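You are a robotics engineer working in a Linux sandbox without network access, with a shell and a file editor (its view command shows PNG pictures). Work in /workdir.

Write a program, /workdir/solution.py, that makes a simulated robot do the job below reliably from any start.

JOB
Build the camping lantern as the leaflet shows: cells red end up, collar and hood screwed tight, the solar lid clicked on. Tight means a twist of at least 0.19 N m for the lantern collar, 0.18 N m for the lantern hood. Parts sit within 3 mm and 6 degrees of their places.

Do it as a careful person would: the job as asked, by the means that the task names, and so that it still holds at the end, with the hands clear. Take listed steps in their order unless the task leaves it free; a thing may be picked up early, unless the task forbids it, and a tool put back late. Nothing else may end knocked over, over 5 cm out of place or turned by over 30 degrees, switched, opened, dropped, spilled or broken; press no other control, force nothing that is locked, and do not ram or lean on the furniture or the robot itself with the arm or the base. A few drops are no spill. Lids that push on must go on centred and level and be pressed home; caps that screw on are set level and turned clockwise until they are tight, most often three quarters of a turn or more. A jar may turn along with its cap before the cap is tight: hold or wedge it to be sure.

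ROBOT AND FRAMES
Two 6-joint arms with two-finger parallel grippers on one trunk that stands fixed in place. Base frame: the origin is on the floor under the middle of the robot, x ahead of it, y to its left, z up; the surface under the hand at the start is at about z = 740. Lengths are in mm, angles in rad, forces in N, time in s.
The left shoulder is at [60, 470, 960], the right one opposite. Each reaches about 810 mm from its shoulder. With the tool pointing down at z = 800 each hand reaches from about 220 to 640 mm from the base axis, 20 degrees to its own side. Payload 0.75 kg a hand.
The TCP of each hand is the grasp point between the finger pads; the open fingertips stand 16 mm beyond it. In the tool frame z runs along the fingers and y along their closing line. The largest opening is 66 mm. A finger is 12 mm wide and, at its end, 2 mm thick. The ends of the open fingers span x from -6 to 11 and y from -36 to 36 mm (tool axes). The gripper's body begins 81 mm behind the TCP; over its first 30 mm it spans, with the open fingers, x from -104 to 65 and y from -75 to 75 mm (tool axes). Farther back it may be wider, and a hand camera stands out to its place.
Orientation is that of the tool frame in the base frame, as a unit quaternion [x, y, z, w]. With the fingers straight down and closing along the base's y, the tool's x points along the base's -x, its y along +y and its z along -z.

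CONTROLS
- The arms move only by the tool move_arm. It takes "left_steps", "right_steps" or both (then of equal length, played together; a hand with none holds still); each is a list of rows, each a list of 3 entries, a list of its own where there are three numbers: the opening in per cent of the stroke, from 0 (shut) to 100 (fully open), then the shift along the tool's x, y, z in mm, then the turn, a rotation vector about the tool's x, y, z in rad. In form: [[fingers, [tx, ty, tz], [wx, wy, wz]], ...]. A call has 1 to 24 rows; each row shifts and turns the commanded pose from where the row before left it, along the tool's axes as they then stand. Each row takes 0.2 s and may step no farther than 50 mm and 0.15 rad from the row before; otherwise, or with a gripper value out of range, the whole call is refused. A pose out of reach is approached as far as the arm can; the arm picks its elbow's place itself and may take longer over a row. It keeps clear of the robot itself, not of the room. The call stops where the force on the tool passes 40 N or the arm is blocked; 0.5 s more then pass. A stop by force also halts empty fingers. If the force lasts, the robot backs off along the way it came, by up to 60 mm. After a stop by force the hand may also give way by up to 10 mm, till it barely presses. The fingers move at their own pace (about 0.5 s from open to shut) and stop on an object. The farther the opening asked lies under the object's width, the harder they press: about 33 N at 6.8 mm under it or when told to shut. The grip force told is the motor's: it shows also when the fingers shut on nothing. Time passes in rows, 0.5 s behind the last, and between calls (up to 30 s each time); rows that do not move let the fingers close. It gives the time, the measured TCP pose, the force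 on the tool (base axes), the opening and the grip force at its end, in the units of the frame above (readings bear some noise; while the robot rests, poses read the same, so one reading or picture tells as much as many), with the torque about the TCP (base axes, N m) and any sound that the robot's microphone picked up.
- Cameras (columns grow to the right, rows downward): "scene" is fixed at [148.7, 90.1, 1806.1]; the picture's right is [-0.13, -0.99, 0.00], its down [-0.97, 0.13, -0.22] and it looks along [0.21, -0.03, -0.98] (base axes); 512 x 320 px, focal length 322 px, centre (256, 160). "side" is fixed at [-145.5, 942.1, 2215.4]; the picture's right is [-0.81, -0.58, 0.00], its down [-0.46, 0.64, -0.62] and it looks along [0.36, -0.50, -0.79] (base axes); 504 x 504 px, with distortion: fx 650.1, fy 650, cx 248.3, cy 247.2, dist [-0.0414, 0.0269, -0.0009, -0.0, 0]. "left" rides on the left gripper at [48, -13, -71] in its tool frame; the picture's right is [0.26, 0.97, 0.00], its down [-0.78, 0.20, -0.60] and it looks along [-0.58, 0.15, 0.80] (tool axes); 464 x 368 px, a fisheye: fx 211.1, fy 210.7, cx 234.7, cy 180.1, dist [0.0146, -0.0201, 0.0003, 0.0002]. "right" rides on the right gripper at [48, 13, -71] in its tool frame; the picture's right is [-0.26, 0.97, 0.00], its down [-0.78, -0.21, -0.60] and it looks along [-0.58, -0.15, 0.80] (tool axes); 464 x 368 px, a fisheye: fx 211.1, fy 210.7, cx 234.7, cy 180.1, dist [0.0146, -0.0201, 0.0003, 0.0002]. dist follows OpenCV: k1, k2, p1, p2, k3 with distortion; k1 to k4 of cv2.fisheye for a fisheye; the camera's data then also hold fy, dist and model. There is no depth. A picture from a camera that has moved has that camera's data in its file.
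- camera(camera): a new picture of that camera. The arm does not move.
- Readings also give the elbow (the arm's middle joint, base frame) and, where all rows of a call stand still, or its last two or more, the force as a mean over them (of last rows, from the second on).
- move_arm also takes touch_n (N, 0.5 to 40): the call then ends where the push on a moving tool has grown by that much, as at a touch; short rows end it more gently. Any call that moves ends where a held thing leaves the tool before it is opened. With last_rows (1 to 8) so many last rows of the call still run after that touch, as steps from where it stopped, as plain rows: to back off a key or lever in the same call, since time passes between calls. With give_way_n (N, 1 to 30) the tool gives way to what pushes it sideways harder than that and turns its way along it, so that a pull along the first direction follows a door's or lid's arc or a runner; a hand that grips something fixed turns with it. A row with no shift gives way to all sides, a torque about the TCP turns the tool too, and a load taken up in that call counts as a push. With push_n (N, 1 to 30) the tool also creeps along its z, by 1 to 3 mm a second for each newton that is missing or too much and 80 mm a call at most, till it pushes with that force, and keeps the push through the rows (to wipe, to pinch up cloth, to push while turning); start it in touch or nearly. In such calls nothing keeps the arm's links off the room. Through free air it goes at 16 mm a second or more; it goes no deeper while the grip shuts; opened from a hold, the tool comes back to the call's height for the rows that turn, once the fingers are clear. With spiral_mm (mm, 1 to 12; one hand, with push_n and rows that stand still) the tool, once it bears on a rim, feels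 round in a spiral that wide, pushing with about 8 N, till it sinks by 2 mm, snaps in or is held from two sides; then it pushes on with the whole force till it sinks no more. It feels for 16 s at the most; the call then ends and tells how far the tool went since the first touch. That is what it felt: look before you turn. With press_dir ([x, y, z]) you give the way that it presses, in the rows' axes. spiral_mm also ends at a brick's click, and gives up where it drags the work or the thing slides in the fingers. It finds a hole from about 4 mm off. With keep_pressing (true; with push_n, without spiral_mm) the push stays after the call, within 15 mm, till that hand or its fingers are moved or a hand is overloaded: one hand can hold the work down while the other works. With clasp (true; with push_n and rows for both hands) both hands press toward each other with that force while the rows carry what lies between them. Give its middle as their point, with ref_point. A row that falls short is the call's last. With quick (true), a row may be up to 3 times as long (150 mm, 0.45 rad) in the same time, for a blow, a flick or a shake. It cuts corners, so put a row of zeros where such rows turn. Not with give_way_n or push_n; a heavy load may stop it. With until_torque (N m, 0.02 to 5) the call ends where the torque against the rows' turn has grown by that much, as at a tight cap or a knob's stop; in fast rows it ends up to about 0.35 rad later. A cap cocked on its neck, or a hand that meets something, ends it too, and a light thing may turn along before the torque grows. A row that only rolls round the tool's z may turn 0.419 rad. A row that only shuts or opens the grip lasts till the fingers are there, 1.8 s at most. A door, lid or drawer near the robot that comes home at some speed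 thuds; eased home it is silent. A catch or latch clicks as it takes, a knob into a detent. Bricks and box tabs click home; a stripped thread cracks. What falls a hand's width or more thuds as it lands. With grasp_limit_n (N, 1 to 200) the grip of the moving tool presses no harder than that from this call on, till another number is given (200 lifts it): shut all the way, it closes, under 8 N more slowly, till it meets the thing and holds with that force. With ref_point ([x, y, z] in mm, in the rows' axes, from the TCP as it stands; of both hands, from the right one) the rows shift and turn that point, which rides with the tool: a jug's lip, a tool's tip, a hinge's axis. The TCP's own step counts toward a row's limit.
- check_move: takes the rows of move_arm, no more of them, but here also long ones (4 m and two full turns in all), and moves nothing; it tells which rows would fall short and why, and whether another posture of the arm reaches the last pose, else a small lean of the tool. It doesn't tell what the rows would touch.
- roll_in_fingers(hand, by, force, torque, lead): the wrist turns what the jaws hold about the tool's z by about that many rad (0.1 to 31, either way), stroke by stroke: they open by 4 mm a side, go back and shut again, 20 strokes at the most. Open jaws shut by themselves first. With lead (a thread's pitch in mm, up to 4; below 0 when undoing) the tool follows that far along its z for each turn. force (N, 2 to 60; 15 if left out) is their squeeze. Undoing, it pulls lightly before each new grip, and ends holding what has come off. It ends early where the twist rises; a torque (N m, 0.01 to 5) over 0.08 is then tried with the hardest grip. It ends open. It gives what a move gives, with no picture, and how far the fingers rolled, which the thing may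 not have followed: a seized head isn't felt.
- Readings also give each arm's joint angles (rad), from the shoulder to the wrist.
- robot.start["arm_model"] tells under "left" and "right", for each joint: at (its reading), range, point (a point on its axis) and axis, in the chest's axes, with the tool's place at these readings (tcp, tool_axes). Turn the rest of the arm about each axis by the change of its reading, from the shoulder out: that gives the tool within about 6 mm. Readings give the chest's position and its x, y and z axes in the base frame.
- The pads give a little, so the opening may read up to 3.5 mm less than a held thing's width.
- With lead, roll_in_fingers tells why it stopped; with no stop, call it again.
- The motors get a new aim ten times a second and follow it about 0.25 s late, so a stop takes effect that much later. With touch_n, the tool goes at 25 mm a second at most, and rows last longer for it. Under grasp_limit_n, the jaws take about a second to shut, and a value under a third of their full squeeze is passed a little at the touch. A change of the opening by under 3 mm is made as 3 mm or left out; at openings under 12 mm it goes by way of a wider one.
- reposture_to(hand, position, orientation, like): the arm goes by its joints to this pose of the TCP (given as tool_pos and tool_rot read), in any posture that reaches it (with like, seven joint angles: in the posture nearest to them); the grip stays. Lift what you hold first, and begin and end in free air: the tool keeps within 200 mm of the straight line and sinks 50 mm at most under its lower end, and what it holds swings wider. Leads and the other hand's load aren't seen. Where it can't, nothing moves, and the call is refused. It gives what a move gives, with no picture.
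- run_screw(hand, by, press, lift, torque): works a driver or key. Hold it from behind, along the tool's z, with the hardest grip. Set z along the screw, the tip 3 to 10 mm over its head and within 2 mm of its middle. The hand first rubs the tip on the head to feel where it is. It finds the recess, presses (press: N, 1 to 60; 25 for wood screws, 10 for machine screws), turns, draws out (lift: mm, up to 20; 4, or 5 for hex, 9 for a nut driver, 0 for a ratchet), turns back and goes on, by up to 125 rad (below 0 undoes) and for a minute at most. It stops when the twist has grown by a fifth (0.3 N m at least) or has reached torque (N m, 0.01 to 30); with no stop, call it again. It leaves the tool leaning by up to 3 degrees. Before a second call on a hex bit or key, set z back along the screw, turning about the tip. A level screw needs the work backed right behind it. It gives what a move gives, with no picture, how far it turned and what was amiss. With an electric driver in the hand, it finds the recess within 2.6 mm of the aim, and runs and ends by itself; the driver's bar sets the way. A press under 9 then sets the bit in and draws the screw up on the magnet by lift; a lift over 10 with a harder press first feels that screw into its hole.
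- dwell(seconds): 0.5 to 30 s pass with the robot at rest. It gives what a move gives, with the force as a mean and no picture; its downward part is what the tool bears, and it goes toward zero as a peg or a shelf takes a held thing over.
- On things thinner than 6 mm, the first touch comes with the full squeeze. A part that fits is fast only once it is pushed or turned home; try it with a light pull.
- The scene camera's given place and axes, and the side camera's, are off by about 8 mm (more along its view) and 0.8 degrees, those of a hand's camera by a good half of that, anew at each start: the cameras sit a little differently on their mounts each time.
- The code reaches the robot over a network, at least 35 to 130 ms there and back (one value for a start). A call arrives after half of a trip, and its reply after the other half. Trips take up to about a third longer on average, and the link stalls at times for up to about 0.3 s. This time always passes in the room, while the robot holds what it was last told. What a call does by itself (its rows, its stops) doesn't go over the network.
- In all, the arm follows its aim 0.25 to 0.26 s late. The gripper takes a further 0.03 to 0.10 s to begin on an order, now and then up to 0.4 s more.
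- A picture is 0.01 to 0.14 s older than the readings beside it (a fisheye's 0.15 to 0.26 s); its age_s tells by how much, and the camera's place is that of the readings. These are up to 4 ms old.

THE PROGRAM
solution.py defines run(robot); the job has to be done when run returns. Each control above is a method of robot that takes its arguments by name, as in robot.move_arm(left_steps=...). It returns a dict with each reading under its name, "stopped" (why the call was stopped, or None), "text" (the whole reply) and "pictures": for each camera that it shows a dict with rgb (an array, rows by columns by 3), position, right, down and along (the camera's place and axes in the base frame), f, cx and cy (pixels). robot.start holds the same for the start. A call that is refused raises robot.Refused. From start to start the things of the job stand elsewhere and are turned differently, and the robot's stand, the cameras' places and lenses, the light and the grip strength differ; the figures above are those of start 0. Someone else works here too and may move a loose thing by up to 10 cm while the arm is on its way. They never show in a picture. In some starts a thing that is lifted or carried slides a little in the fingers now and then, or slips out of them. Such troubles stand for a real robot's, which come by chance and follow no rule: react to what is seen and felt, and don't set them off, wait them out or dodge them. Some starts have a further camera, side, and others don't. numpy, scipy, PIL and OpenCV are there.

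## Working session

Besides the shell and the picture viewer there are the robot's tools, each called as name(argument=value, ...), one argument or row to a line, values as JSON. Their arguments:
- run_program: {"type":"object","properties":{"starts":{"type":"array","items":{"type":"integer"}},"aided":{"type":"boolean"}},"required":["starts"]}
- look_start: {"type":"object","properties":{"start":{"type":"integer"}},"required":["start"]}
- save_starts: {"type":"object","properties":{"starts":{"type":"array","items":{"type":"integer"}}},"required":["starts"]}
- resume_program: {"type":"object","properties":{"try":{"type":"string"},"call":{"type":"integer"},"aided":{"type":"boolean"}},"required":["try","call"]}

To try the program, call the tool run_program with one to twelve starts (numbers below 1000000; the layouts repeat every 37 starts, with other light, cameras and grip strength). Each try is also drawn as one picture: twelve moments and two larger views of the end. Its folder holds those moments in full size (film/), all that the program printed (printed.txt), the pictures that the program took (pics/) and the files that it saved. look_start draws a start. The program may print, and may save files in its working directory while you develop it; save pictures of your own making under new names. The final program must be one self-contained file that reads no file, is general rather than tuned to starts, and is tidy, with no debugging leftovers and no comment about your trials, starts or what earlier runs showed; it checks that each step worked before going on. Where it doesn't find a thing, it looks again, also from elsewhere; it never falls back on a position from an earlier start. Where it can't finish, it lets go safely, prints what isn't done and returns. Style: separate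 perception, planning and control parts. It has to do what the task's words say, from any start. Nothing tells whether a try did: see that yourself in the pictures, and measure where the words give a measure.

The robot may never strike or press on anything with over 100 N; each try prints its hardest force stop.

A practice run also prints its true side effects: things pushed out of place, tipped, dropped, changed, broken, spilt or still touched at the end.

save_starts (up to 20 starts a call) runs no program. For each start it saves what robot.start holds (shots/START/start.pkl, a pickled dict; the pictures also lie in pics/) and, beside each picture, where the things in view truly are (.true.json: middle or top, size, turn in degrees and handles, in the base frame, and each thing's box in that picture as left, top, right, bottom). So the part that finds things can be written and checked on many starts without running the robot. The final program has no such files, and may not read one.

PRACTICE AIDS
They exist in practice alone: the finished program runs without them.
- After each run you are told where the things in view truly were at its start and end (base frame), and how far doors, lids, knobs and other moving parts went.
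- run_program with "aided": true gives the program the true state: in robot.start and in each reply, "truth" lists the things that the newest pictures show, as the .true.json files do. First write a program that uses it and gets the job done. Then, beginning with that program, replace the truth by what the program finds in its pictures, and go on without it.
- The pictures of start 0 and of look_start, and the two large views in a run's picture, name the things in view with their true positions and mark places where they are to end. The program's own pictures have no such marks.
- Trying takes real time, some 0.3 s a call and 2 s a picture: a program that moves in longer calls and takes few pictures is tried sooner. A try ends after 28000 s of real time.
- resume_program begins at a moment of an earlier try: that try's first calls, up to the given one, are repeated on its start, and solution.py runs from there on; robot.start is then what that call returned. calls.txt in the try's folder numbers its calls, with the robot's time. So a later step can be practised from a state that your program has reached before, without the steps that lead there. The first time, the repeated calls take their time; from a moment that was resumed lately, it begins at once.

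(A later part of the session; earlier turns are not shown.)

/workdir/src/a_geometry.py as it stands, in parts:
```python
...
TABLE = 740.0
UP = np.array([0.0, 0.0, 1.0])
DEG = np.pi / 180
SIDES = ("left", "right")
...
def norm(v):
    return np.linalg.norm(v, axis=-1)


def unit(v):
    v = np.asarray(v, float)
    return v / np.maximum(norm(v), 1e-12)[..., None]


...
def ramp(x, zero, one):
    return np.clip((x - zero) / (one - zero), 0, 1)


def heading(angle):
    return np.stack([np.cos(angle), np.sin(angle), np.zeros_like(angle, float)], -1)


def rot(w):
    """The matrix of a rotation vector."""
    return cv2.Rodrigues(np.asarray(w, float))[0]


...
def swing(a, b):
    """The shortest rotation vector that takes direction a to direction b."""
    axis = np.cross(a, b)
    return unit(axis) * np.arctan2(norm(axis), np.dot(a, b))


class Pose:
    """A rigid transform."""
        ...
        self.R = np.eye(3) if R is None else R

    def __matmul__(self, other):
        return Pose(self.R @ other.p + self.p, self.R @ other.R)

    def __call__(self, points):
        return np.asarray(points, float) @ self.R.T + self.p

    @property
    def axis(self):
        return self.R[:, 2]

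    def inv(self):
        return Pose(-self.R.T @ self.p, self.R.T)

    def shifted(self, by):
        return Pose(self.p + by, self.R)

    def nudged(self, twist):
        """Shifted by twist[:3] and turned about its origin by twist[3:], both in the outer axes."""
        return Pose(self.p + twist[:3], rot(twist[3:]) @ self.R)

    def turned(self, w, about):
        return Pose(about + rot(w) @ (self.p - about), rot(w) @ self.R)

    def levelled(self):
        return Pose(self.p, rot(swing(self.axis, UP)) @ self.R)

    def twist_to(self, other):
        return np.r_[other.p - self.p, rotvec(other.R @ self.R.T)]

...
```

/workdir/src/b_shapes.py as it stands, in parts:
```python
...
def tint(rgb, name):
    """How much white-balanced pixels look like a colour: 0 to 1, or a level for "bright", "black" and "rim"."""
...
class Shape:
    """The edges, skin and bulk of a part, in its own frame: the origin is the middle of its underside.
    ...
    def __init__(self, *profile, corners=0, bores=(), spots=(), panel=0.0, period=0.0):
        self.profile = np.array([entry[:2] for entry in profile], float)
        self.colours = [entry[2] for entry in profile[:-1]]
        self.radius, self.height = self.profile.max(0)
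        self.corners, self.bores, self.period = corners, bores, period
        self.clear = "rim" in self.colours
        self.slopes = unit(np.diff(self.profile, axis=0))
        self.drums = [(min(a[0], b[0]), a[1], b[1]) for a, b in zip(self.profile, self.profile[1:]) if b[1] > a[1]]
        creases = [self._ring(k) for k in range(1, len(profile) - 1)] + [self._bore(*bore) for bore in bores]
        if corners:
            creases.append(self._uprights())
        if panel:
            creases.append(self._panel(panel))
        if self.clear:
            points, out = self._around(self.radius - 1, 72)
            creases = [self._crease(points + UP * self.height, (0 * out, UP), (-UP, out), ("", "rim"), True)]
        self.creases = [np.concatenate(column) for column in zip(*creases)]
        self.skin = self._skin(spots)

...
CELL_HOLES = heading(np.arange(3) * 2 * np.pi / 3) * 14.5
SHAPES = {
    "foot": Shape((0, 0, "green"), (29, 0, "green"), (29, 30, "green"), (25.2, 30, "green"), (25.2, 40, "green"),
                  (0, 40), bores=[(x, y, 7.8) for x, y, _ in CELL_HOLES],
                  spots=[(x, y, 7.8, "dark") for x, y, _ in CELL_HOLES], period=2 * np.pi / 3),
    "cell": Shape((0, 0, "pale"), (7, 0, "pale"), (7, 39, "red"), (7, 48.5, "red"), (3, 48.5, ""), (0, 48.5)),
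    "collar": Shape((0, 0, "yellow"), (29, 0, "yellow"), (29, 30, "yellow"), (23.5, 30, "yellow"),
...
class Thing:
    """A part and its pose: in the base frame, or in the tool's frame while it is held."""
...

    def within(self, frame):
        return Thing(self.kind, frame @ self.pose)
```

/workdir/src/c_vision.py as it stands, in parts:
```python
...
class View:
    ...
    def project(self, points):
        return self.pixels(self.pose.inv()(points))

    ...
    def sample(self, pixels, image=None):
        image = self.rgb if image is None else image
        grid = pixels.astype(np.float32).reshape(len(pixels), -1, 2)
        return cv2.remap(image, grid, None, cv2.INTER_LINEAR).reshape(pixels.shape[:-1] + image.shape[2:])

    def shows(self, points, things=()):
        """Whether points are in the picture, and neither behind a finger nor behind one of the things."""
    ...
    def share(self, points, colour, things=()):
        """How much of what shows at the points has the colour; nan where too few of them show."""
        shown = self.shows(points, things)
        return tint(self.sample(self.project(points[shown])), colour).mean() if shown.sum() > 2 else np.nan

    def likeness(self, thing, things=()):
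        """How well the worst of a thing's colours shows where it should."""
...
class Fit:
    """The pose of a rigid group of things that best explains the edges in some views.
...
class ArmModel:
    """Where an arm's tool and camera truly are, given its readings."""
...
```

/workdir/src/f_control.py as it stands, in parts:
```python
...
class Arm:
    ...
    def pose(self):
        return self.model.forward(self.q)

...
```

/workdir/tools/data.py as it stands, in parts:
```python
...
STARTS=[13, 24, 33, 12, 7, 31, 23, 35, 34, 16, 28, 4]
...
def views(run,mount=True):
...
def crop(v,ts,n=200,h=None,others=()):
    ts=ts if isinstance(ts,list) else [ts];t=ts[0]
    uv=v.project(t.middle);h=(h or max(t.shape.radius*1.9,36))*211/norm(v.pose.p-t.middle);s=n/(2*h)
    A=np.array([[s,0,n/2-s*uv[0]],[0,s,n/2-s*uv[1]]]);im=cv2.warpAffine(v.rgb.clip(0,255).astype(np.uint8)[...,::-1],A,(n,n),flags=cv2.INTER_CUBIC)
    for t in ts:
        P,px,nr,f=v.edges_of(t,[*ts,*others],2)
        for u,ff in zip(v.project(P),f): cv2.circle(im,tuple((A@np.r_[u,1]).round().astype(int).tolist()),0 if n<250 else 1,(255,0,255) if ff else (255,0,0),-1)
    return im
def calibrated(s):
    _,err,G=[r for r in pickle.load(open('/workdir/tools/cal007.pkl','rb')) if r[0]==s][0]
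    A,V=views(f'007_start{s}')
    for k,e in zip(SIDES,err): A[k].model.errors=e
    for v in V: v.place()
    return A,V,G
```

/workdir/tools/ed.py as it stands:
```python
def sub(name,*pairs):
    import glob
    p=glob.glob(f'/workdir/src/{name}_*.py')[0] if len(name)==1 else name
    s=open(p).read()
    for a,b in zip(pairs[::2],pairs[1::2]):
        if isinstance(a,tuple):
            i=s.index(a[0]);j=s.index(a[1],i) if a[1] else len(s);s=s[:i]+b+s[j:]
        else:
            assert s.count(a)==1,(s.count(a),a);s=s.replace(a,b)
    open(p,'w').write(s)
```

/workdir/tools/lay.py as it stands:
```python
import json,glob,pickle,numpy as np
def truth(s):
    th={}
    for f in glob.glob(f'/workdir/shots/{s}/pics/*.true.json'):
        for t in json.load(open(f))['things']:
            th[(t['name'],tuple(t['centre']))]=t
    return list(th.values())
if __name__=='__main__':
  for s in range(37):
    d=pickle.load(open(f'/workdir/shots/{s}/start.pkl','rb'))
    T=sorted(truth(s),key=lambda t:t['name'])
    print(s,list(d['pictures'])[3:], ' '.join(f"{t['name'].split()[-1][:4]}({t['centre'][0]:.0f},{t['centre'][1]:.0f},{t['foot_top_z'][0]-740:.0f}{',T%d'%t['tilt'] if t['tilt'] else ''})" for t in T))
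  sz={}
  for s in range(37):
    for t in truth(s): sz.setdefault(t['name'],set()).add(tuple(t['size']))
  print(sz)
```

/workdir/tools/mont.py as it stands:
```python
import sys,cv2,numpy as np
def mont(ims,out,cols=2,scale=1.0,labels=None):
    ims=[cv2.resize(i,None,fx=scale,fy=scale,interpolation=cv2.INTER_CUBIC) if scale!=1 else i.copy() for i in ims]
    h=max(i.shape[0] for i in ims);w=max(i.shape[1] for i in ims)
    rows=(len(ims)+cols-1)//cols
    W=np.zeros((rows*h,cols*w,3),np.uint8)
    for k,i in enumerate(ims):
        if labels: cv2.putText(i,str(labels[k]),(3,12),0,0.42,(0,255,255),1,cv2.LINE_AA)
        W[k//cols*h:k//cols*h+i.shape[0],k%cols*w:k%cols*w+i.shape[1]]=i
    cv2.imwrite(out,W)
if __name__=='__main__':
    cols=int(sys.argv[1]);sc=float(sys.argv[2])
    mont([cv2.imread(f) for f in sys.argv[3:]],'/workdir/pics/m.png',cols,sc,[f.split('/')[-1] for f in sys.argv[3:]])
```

View /workdir/pics/m.png

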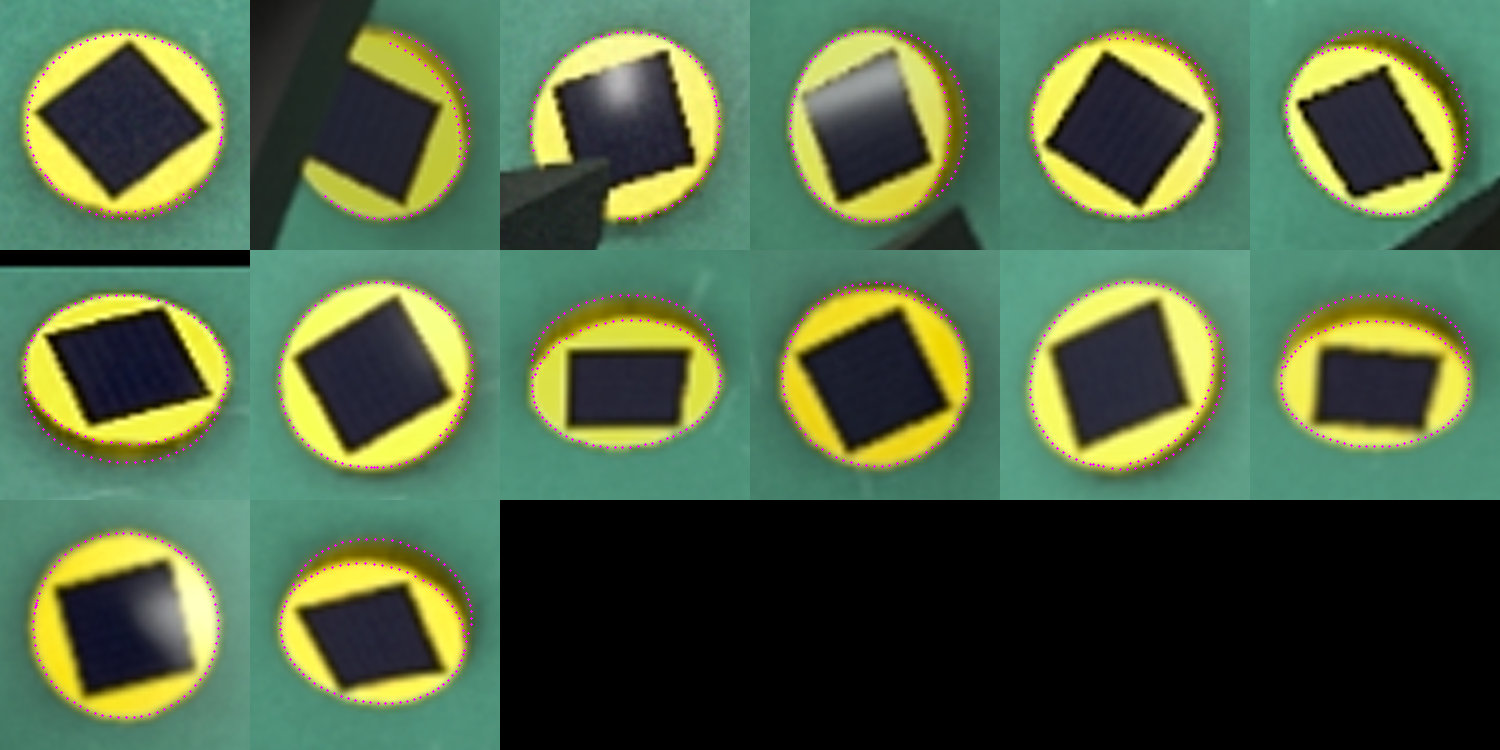

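```bash
cd /workdir/tools; python3 - <<'E'
from ed import sub
sub('b','("", self.colours[-1])','("", "bright")','panel=34.0','panel=33.0','* 14.5','* 14.0',
('SHAPES = {','# A finger, in'),'''SHAPES = {
    "foot": Shape((0, 0, ""), (29, 0, ""), (29, 1.6, "green"), (29, 29.8, "green"), (25.4, 29.8, "green"),
                  (25.4, 39.8, "green"), (0, 39.8), bores=[(x, y, 7.6) for x, y, _ in CELL_HOLES],
                  spots=[(x, y, 7.6, "dark") for x, y, _ in CELL_HOLES], period=2 * np.pi / 3),
    "cell": Shape((0, 0, "pale"), (7, 0, "pale"), (7, 39.5, "red"), (7, 48.5, "red"), (3, 48.5, ""), (0, 48.5)),
    "collar": Shape((0, 0, "yellow"), (29, 0, "yellow"), (29, 30, "yellow"), (23, 30, "yellow"),
                    (23, 36, "yellow"), (2.5, 36, ""), (2.5, 106, ""), (0, 106)),
    "tower": Shape((0, 0, "pale"), (10.5, 0, "pale"), (10.5, 40, "pale"), (0, 40), corners=6, bores=[(0, 0, 3)],
                   period=np.pi / 3),
    "globe": Shape((24.5, 0, ""), (26.5, 0, ""), (26.5, 60, "rim"), (24.5, 60, ""), (24.5, 0)),
    "cone": Shape((0, 0, ""), (12, 0, ""), (24, 14, ""), (27.2, 14, ""), (27.2, 18, "white"), (0, 18),
                  bores=[(0, 0, 3)]),
    "hood": Shape((0, 0, "green"), (29, 0, "green"), (29, 13.7, "green"), (20, 13.7, "green"), (20, 17.8, "green"),
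                  (0, 17.8), spots=[(0, 0, 24, "not dark")]),
    "lid": Shape((0, 0, "yellow"), (26.2, 0, "yellow"), (26.2, 9.8, "yellow"), (0, 9.8),
                 spots=[(0, 0, 20, "not yellow")], panel=33.0, period=np.pi / 2),
}

''',
"& (colours[:, 0] != colours[:, 1]) & (norm(points[:, :2]) > 5)","& (colours[:, 0] != colours[:, 1])",
'''keep = (outline | border | shaded) & (colour != "")''','''keep = (outline | (border | shaded) & (norm(points[:, :2]) > 5)) & (colour != "")''')
E
cat > ../src/d_scene.py <<'E'
from c_vision import *  # build:drop

# ======================================================================================
# Perception: finding the parts, and calibrating the arms on them
# ======================================================================================

GRID_STEP = 4.0
GRID = np.stack(np.meshgrid(np.arange(180, 820, GRID_STEP), np.arange(-680, 680, GRID_STEP), TABLE,
                            indexing="ij"), -1)[:, :, 0]
SIGHT = 560.0
# What gives a standing part away: a colour, at a height, between two radii.
MARKS = {"foot": ("green", 35, 20, 27), "cell": ("red", 45, 0, 7), "collar": ("yellow", 30, 0, 28),
         "tower": ("white", 40, 3, 9), "globe": ("rim", 60, 24, 27), "cone": ("white", 18, 4, 26),
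         "hood": ("green", 14, 0, 28), "lid": ("yellow", 8, 19, 26)}
# How far a guess may be off, in shift and in turn.
UNCALIBRATED = (20, 20, 15, 0.02, 0.02, 0.5)
LEVEL = (20, 20, 15, 0.002, 0.002, 0.5)
ON_TABLE = (8, 8, 0.3, 0.002, 0.002, 0.5)


def ring(radius, count=36):
    return heading(np.linspace(0, 2 * np.pi, count, endpoint=False)) * radius


def marked_places(view, colour, height, inner, outer):
    """The places on the table over which a picture shows a ring or disc of a colour."""
    image = tint(view.rgb, colour)
    if colour == "rim":
        image = ramp(cv2.morphologyEx(cv2.blur(image, (2, 2)), cv2.MORPH_TOPHAT, np.ones((7, 7))), 0.2, 0.7)
    places, pixels = (cv2.resize(grid, None, fx=2, fy=2) for grid in (GRID, view.project(GRID + UP * height)))
    steps = np.arange(-20, 21) * GRID_STEP / 2
    radii = np.hypot(*np.meshgrid(steps, steps))
    mark, surround = (radii >= inner) & (radii <= outer), (radii > outer + 2) & (radii < outer + 10)
    score = cv2.filter2D(view.sample(pixels, image * view.free), -1, mark / mark.sum() - surround / surround.sum())
    peaks = (score == cv2.dilate(score, np.ones((15, 15)))) & (score > 0.25)
    places = places[peaks][np.argsort(-score[peaks])]
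    return places[norm(places - view.pose.p) < SIGHT][:10]


class Sighting:
    """A part as one picture shows it near a guess, and how sure that is."""

    def __init__(self, view, guess, spread, others=(), reaches=(8, 8, 5, 3, 2), turns=3):
        shape, bare = guess.shape, [Thing(guess.kind, Pose())]
        turns = np.arange(turns) / turns * shape.period if shape.period else [0]
        fit = max((Fit([view], bare, guess.pose @ Pose(R=rot(UP * turn)), spread, reaches, others) for turn in turns),
                  key=lambda fit: fit.matched)
        thing = Thing(guess.kind, fit.pose)
        self.view, self.kind, self.fit, self.seen = view, guess.kind, fit, view.pose.inv() @ fit.pose
        support = fit.support
        if self.kind == "cell" and view.share(thing.pose.p + ring(16), "mat", [thing]) < 0.5:
            support = min(support * 1.6, 0.9)  # its grey end doesn't stand out from the rack
        self.score = support * view.likeness(thing, others) * (view.shows(thing.points, others).mean() > 0.5)

    @property
    def thing(self):
        return Thing(self.kind, self.view.pose @ self.seen)

    @property
    def place(self):
        """Where the part stands, if it stands on the table."""
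        thing = self.thing
        way = thing.middle - self.view.pose.p
        return thing.pose.p + way * (TABLE - thing.pose.p[2]) / way[2]

    @property
    def sharpness(self):
        """Scales a miss by what the picture can tell: much across the line of sight, and little along it."""
        way = self.thing.middle - self.view.pose.p
        across, along = 0.15 + 0.0015 * norm(way), 4e-4 * norm(way) ** 2 / np.sqrt(SHAPES[self.kind].radius)
        return rot(swing(-UP, unit(way))).T / np.array([[across], [across], [along]])


def apart(sightings):
    """Of sightings that claim the same spot, the best."""
    kept = []
    for sighting in sorted(sightings, key=lambda sighting: -sighting.score):
        if not any(sighting.thing.overlaps(other.thing) for other in kept):
            kept.append(sighting)
    return kept


def on_mat(view, thing):
    """Whether mat shows round a thing, as it doesn't round the leaflet's drawings."""
    return view.share(thing.middle * (1, 1, 0) + UP * TABLE + ring(thing.shape.radius + 24), "mat", [thing]) > 0.3


def standing_parts(view, kinds, spread):
    """Sightings of the upright parts of these kinds in a picture."""
    found = []
    for kind in kinds:
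        for place in marked_places(view, *MARKS[kind]):
            guess = Thing(kind, Pose(place))
            if on_mat(view, guess) and (kind == "foot" or view.likeness(guess) > 0.25):
                sighting = Sighting(view, guess, spread)
                if sighting.score > 0.5 and norm(sighting.thing.pose.p - place) < 0.14 * norm(place - view.pose.p):
                    found.append(sighting)
    return apart(found)


def lying_parts(view, kind):
    """Sightings of parts of a kind that lie on their side."""
    colour, along, radius = MARKS[kind][0], {"cell": 44, "tower": 20}[kind], SHAPES[kind].radius
    found = []
    for place in marked_places(view, "pale" if kind == "tower" else colour, radius, 0, radius):
        guesses = [Thing(kind, Pose(place + UP * radius - way * along, rot(swing(UP, way)))) for way in ring(1, 48)]
        guess = max(guesses, key=view.likeness)
        if view.likeness(guess) > 0.5 and on_mat(view, guess):
            found.append(Sighting(view, guess, ON_TABLE))
    return apart([sighting for sighting in found if sighting.score > 0.55])


def clusters(sightings, gate):
    """Sorts sightings of standing parts into groups that are of one part each."""
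    places = np.array([sighting.place for sighting in sightings]).reshape(-1, 3)
    kinds = np.array([sighting.kind for sighting in sightings])
    near = (norm(places[:, None] - places) < gate) & (kinds[:, None] == kinds)
    groups = []
    while near.any():
        members = near[near.sum(1).argmax()].copy()
        groups.append(list(itertools.compress(sightings, members)))
        near[members], near[:, members] = False, False
    return groups


def adjust(models, groups, slack):
    """Sets the arms' errors so that each part is seen in one place on the table. Gives the parts."""
    middles = np.array([np.median([sighting.thing.middle for sighting in group], 0) for group in groups])
    rises = np.array([Thing(group[0].kind, Pose()).middle for group in groups])
    spread = np.r_[np.tile(ArmModel.SPREAD, len(models)),
                   np.ravel([(1e3, 1e3, 3 if group[0].kind == "cell" else 0.3) for group in groups])]
    first = 9 * len(models)
    for _ in range(6):
        rows, misses = [], []
        for index, group in enumerate(groups):
            for sighting in group:
                view, middle, scale = sighting.view, sighting.thing.middle, sighting.sharpness
                row, at = np.zeros((3, len(spread))), 9 * models.index(view.model)
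                row[:, at:at + 9] = np.c_[np.c_[scale, np.cross(middle - view.tool.p, scale)] @ view.jacobian, scale]
                row[:, first + 3 * index:first + 3 * index + 3] = -scale
                rows.append(row)
                misses.append(scale @ (middle - middles[index]))
        misses, rows = np.array(misses), np.concatenate(rows)
        weights = np.repeat(1 / (1 + (norm(misses) / slack) ** 2), 3)
        off = np.r_[np.ravel([model.errors for model in models]), np.ravel((middles - rises - TABLE) * UP)]
        step = -np.linalg.solve(rows.T @ (rows * weights[:, None]) + np.diag(spread ** -2.0),
                                rows.T @ (weights * misses.ravel()) + off / spread ** 2)
        for model, change in zip(models, step[:first].reshape(-1, 9)):
            model.errors = model.errors + change
        middles += step[first:].reshape(-1, 3)
        for view in {sighting.view for group in groups for sighting in group}:
            view.place()
    return [Thing(group[0].kind, Pose(place, max(group, key=lambda sighting: sighting.score).thing.pose.levelled().R))
            for group, place in zip(groups, middles - rises)]


def calibrate(models, sightings):
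    """Finds the arms' errors from sightings of standing parts. Gives the parts, or None if too few were seen."""
    for gate, slack in ((50, 20), (25, 6), (12, 3), (6, 2)):
        if gate < 10:
            again = (Sighting(sighting.view, Thing(sighting.kind, sighting.thing.pose.levelled()), LEVEL,
                              reaches=(3, 2), turns=1) for sighting in sightings)
            sightings = [sighting for sighting in again if sighting.score > 0.55]
        groups = [group for group in clusters(sightings, gate)
                  if len(group) > 1 + (gate > 10) and (gate < 20 or group[0].kind != "cell")]
        if any(sum(sighting.view.model is model for group in groups for sighting in group) < 12 for model in models):
            return None
        things = adjust(models, groups, slack)
    return [thing for k, thing in enumerate(things) if not any(thing.overlaps(other) for other in things[:k])]


class Scene:
    """What is believed to be on the table: loose parts, the lantern so far, the leaflet and the bare mat."""

    LEAFLET = np.array([(0.45 * up, across, 0.89 * up) for up in range(0, 301, 15) for across in range(-210, 211, 15)])

    def __init__(self, views, things):
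        self.things, self.lantern = things, None
        self.looks, self.mat, self.white = np.zeros((3, *GRID.shape[:2]), np.float32)
        for view in views:
            self.chart(view)
        self.leaflet = self._leaflet()(self.LEAFLET)

    @property
    def everything(self):
        return self.things + (self.lantern.things if self.lantern else [])

    def chart(self, view):
        """Counts, for each place on the table, how often it was in sight, and showed mat or paper."""
        near = norm(GRID - view.pose.p) < SIGHT
        shown = view.shows(GRID[near], self.everything)
        rgb = view.sample(view.project(GRID))[near]
        self.looks[near] += shown
        self.mat[near] += shown * (tint(rgb, "mat") > 0.6)
        self.white[near] += shown * tint(rgb, "white")

    def _leaflet(self):
        """The middle of the leaflet's lower edge: a line with mat before it and paper behind."""
        paper = (self.white - self.mat) / (self.looks + 0.5)
        steps = np.arange(-66, 67) * GRID_STEP
        x, y = np.meshgrid(steps, steps, indexing="ij")
        best = []
        for turn in np.arange(-30, 31, 2) * DEG:
            back, side = x * np.cos(turn) + y * np.sin(turn), np.abs(y * np.cos(turn) - x * np.sin(turn))
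            edge = (np.abs(back) < 12) * np.where(side < 210, np.sign(back), -0.5 * (side < 250))
            score = cv2.filter2D(paper, -1, edge, borderType=cv2.BORDER_CONSTANT) * (GRID[..., 0] > 450)
            best.append((score.max(), turn, score.argmax()))
        _, turn, index = max(best)
        return Pose(GRID.reshape(-1, 3)[index], rot(UP * turn))

    @property
    def bare(self):
        """Where there is mat, be it under a part."""
        bare = self.mat > 0.25 * self.looks
        for thing in self.everything:
            bare |= thing.distance(GRID + UP * thing.shape.radius * (not thing.upright)) < 7
        return cv2.medianBlur(bare.astype(np.uint8), 3) > 0

    def update(self, view, kinds=()):
        """Forgets parts that a picture shows gone, and takes in those of the given kinds that it shows anew."""
        for thing in list(self.things):
            others = [other for other in self.everything if other is not thing]
            if norm(thing.middle - view.pose.p) < SIGHT and view.shows(thing.points, others).mean() > 0.7:
                if view.share(thing.points, "mat", others) > 0.5 and view.likeness(thing, others) < 0.35:
                    self.things.remove(thing)
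        found = standing_parts(view, kinds, ON_TABLE)
        for kind in {"cell", "tower"} & set(kinds):
            found += lying_parts(view, kind)
        for sighting in apart(found):
            if not any(sighting.thing.overlaps(other) for other in self.everything):
                self.things.append(sighting.thing)
        self.chart(view)
E
python3 - <<'E'
from ed import sub
sub('b','''    def within(self, frame):''','''    @property
    def points(self):
        return self.pose(self.shape.skin[0])

    def distance(self, points):
        """How far points are from the part's bulk."""
        local = self.pose.inv()(points)
        out, up = norm(local[..., :2]), local[..., 2]
        return np.min([np.hypot(np.maximum(out - radius, 0), np.clip(up, low, high) - up)
                       for radius, low, high in self.shape.hull], 0)

    def overlaps(self, other):
        return norm((self.middle - other.middle)[:2]) < 0.7 * (self.shape.radius + other.shape.radius)

    def within(self, frame):''',
'''        self.drums = [(min(a[0], b[0]), a[1], b[1]) for a, b in zip(self.profile, self.profile[1:]) if b[1] > a[1]]
''','''        walls = [(a, b) for a, b in zip(self.profile, self.profile[1:]) if b[1] > a[1]]
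        self.drums, self.hull = ([(pick(a[0], b[0]), a[1], b[1]) for a, b in walls] for pick in (min, max))
''')
sub('c','''        grid = pixels.astype(np.float32).reshape(len(pixels), -1, 2)
        return cv2.remap(image, grid, None, cv2.INTER_LINEAR).reshape(pixels.shape[:-1] + image.shape[2:])
''','''        count = pixels.size // 2
        grid = np.resize(pixels.astype(np.float32), (count // 64 + 1, 64, 2))
        values = cv2.remap(image, grid, None, cv2.INTER_LINEAR).reshape(-1, *image.shape[2:])
        return values[:count].reshape(pixels.shape[:-1] + image.shape[2:])
''')
E
cat > det3.py <<'E'
from data import *
from multiprocessing import Pool
def draw(sc,T=()):
    im=np.zeros((*GRID.shape[:2],3),np.uint8);im[sc.looks>1]=(0,0,160);im[sc.bare]=(90,140,70)
    px=lambda p:tuple(((p-GRID[0,0])[[1,0]]/GRID_STEP).round().astype(int).tolist())
    for p in sc.leaflet: cv2.circle(im,px(p),0,(255,255,255))
    for t in sc.everything: cv2.circle(im,px(t.middle),int(t.shape.radius/4),(0,255,255))
    for p in T: cv2.circle(im,px(np.array(p)),1,(255,0,255),-1)
    return im[::-1,::-1].copy()
def one(s):
    A,V=views(f'007_start{s}');T=[t for t in truth(s) if 'torch' not in t['name']];t0=time.time();V=V[3:17]+V[20:]
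    S=[g for v in V for g in standing_parts(v,MARKS,UNCALIBRATED)];t1=time.time()
    M=[A[k].model for k in SIDES]
    sc=Scene(V,calibrate(M,S));t2=time.time();n=len(sc.things)
    for v in V: sc.update(v,MARKS)
    hit=lambda t,u:u['name'].endswith(t.kind) and norm((t.middle-u['centre'])[:2])<20
    print(s,'%.0f %.0f %.0f'%(t1-t0,t2-t1,time.time()-t2),n,'extra',[(t.kind,t.middle.round()) for t in sc.things if not any(hit(t,u) for u in T)],'missing',[(u['name'],u['centre']) for u in T if u['name'].split()[-1] in SHAPES and not any(hit(t,u) for t in sc.things)],np.array([t.pose.p[2]-740 for t in sc.things if t.kind=='cell']))
    pickle.dump((sc,M),open(f'/workdir/tools/scene{s}.pkl','wb'))
    return draw(sc,[u['centre'] for u in T])
if __name__=='__main__':
    mont(Pool(2).map(one,STARTS),'/workdir/pics/m.png',3,1.5,STARTS)
E
python3 det3.py
```

```text
33 16 2 27 10 extra [('tower', array([ 646., -289.,  751.])), ('cell', array([664., 105., 747.])), ('tower', array([ 650., -112.,  751.])), ('tower', array([385.,  89., 751.])), ('tower', array([397., 135., 750.])), ('tower', array([ 647., -148.,  751.])), ('tower', array([651.,  87., 751.])), ('cell', array([376.,  -1., 747.])), ('cell', array([370., -22., 747.])), ('cell', array([591., 165., 747.])), ('cell', array([376., 147., 747.])), ('tower', array([256., 525., 751.])), ('tower', array([580., 408., 751.]))] missing [] [1.51 0.69 0.33 7.02 7.01 6.98 7.   7.02]
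13 16 2 29 10 extra [('tower', array([584., 307., 751.])), ('tower', array([585., 453., 751.])), ('tower', array([578., 376., 751.])), ('tower', array([ 636., -129.,  751.])), ('tower', array([ 636., -163.,  751.])), ('tower', array([637., -92., 750.]))] missing [] [ 0.67 -0.02 -0.05]
24 18 3 29 10 extra [('tower', array([ 606., -237.,  751.])), ('cone', array([ 609., -306.,  749.])), ('tower', array([535., 367., 751.])), ('tower', array([603., -92., 751.])), ('tower', array([558., 369., 751.])), ('tower', array([533., 436., 751.])), ('tower', array([532., 508., 751.])), ('tower', array([661., 560., 750.])), ('tower', array([350., -16., 750.])), ('tower', array([329.,  84., 750.])), ('tower', array([641.,  77., 750.])), ('cell', array([260., 164., 747.])), ('tower', array([ 604., -132.,  751.])), ('tower', array([196., -76., 751.])), ('tower', array([ 608., -170.,  750.])), ('tower', array([607.,  66., 751.]))] missing [] [0.75 0.69 0.5  6.98 7.02]
12 19 3 31 10 extra [('tower', array([382., 255., 751.])), ('tower', array([394., 384., 750.])), ('tower', array([586., 666., 751.])), ('tower', array([472., 379., 760.])), ('tower', array([294., 416., 751.])), ('tower', array([ 366., -530.,  751.])), ('tower', array([588., 191., 751.])), ('tower', array([ 574., -111.,  750.])), ('tower', array([536.,   2., 750.])), ('cell', array([489., 402., 747.])), ('tower', array([255., 519., 751.]))] missing [] [1.17 0.57 2.12 6.94]
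23 14 2 24 10 extra [('tower', array([473., 319., 750.])), ('tower', array([488., 387., 751.])), ('tower', array([557., 311., 750.])), ('tower', array([ 794., -342.,  750.])), ('tower', array([ 774., -342.,  750.])), ('tower', array([490., 217., 750.])), ('tower', array([511., 434., 751.])), ('cell', array([ 249., -332.,  747.])), ('cell', array([534., 178., 747.])), ('tower', array([ 463., -566.,  751.])), ('tower', array([752., -39., 751.]))] missing [] [0.64 0.63 3.95 7.01 6.96]
7 18 3 30 10 extra [('tower', array([652., 386., 750.])), ('tower', array([659.,  97., 751.])), ('tower', array([375., 359., 751.])), ('tower', array([317., 449., 750.])), ('cell', array([320., 464., 747.])), ('tower', array([302., 427., 750.])), ('tower', array([586., 279., 750.])), ('tower', array([661.,   6., 751.])), ('tower', array([658.,  81., 751.])), ('tower', array([773., -19., 750.])), ('cell', array([305., 452., 747.])), ('tower', array([459., 262., 750.])), ('tower', array([657., 165., 751.]))] missing [] [ 0.77  4.68  0.83  6.94 -0.02  6.94]
35 16 2 28 10 extra [('tower', array([384., 382., 750.])), ('tower', array([370., 268., 750.])), ('tower', array([ 352., -525.,  751.])), ('tower', array([ 756., -120.,  751.])), ('tower', array([ 724., -121.,  751.])), ('tower', array([386., 323., 751.])), ('tower', array([ 623., -111.,  751.])), ('tower', array([ 241., -196.,  750.])), ('tower', array([676., 432., 750.])), ('tower', array([618., 233., 751.])), ('tower', array([ 706., -120.,  751.])), ('cell', array([480.,  99., 747.]))] missing [] [ 1.03  1.37 -0.04  7.01]
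31 16 2 29 9 extra [('tower', array([382., 338., 751.])), ('cone', array([769., 270., 749.])), ('tower', array([420., 284., 750.])), ('tower', array([652., 278., 751.])), ('tower', array([293.,  33., 750.])), ('tower', array([ 811., -382.,  750.])), ('tower', array([ 767., -383.,  750.])), ('cell', array([585., 214., 747.])), ('cell', array([645., 206., 747.])), ('cell', array([446., 203., 747.])), ('tower', array([390., 320., 751.])), ('tower', array([302., -87., 751.])), ('tower', array([301., -52., 750.])), ('tower', array([414., 146., 751.])), ('cell', array([620., 262., 747.])), ('cell', array([459., 137., 747.]))] missing [('lantern cell', [387.0, 335.0, 747.0])] [0.47 0.1  7.03 7.   6.99 7.01 7.01]
34 15 2 27 10 extra [('tower', array([626., 148., 750.])), ('tower', array([471., 231., 750.])), ('tower', array([ 742., -440.,  750.])), ('tower', array([ 697., -440.,  750.])), ('tower', array([616.,  -3., 750.])), ('tower', array([755., 198., 750.])), ('cell', array([486., 186., 747.])), ('cell', array([476., 187., 747.])), ('cell', array([484., 176., 747.])), ('tower', array([625., 169., 750.])), ('cell', array([499., 160., 747.]))] missing [] [4.22 0.79 0.49 7.   0.01 7.03 6.98 6.99 7.02]
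28 17 2 29 10 extra [('tower', array([392., 263., 751.])), ('cell', array([400., 341., 747.])), ('cell', array([388., 307., 747.])), ('tower', array([626., 239., 751.])), ('tower', array([642., 265., 751.])), ('tower', array([371., 298., 751.])), ('tower', array([632., 219., 751.])), ('tower', array([ 348., -530.,  751.])), ('tower', array([396., 365., 751.])), ('tower', array([376., 251., 751.])), ('tower', array([627.,  61., 751.])), ('tower', array([ 814., -280.,  750.])), ('globe', array([662., -88., 770.])), ('tower', array([ 617., -680.,  760.])), ('cell', array([269., 528., 747.])), ('tower', array([ 706., -143.,  751.])), ('tower', array([ 628., -130.,  751.]))] missing [] [ 0.62  0.65  4.45  7.01  7.    6.97 -0.02]
16 18 2 28 10 extra [('tower', array([ 614., -109.,  751.])), ('tower', array([602., -88., 751.])), ('tower', array([588., 691., 751.])), ('tower', array([627., 233., 750.])), ('cell', array([621.,  89., 747.])), ('tower', array([455., 271., 750.])), ('tower', array([393., 313., 751.])), ('tower', array([ 354., -563.,  750.])), ('tower', array([ 704., -349.,  750.])), ('tower', array([ 759., -350.,  750.])), ('tower', array([ 731., -349.,  751.])), ('tower', array([371., 219., 751.])), ('hood', array([ 704., -199.,  749.])), ('cell', array([612., 109., 747.])), ('tower', array([517., 415., 751.])), ('tower', array([252., 402., 751.])), ('tower', array([436., 294., 750.])), ('tower', array([618., 134., 751.])), ('tower', array([383., 205., 751.])), ('tower', array([606., -17., 751.]))] missing [] [0.67 1.18 1.59 6.99 7.01 7.04]
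4 16 3 25 10 extra [('tower', array([509., 222., 750.])), ('tower', array([ 692., -163.,  751.])), ('tower', array([298.,  85., 751.])), ('tower', array([298., 280., 751.])), ('cell', array([517.,  30., 747.])), ('tower', array([549.,  57., 751.])), ('cell', array([560.,  65., 747.])), ('tower', array([427.,  54., 751.]))] missing [] [-0.09  0.25  0.32  7.01  6.98  7.    7.01]
```

View /workdir/pics/m.png

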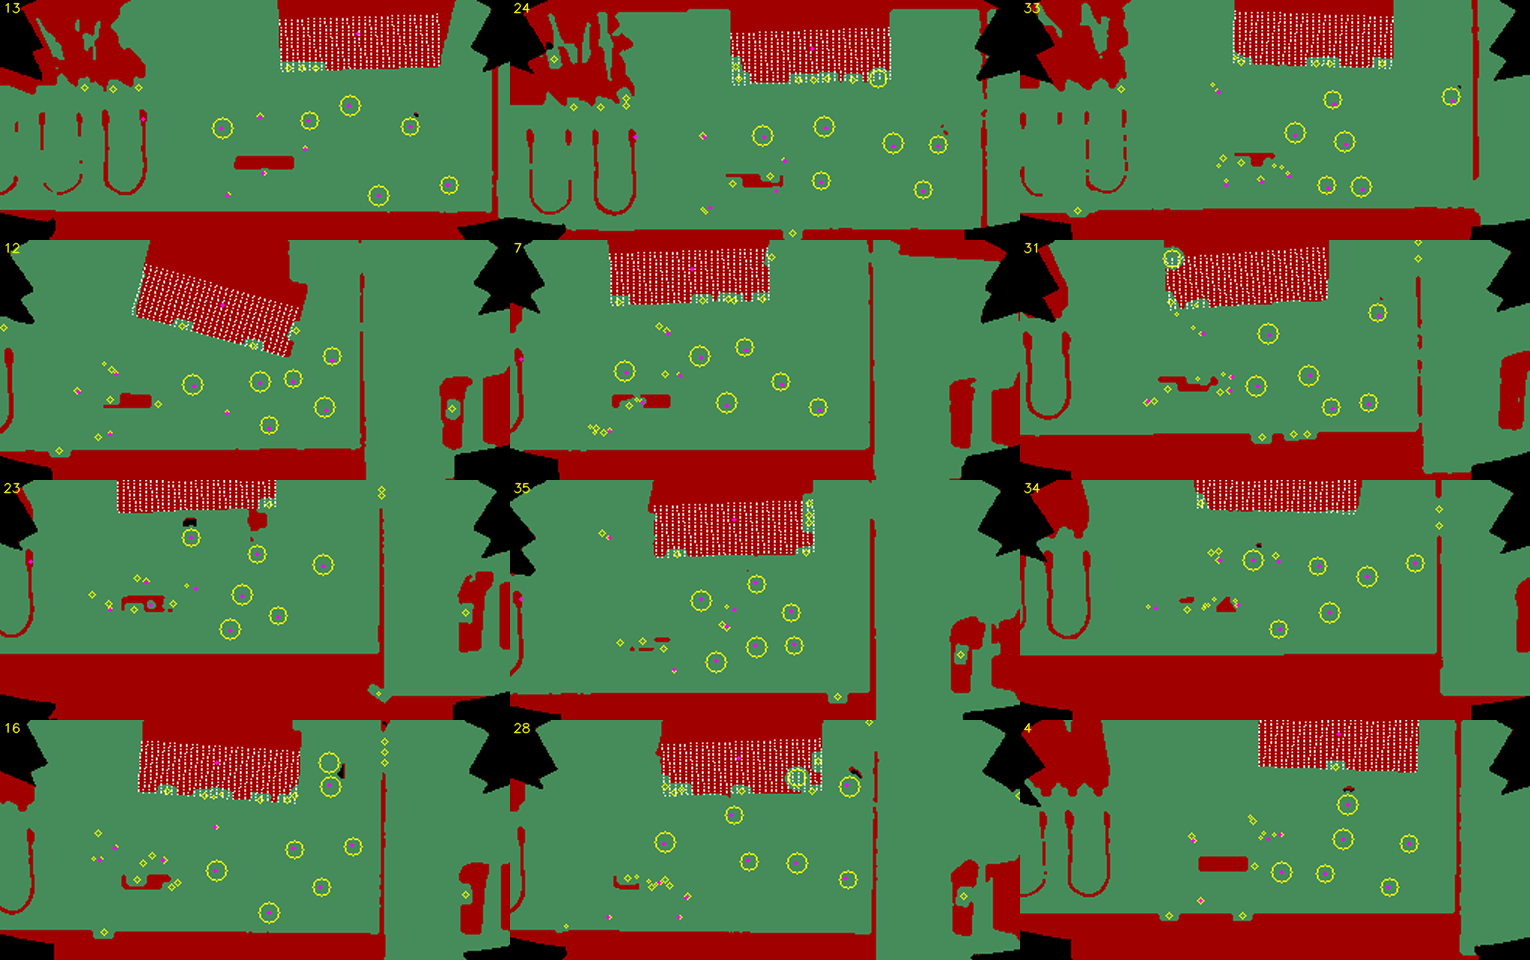

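```bash
cd /workdir/tools; cat > t.py <<'E'
from data import *
ims=[]
for s,p in ((31,[387,335,727]),(28,[383,280,744]),(34,[485,98,744])):
    A,V,G=calibrated(s);t=Thing('cell',Pose(p))
    for v in sorted([v for v in V[3:17]+V[20:] if v.shows(t.points).mean()>.9],key=lambda v:norm(v.pose.p-p))[:4]:
        v.edges_of=lambda *a:[np.zeros((0,3))]*4
        ims.append(crop(v,t,330,80))
mont(ims,'/workdir/pics/m.png',4)
print([t for t in truth(31) if t['tilt']])
E
python3 t.py
```

```text
[{'name': 'lantern cell', 'centre': [387.0, 335.0, 747.0], 'size': [14.0, 14.0, 50.0], 'yaw': -179.0, 'tilt': 90, 'foot_top_z': [737.0, 757.0], 'box': [275, 128, 299, 139]}]
```

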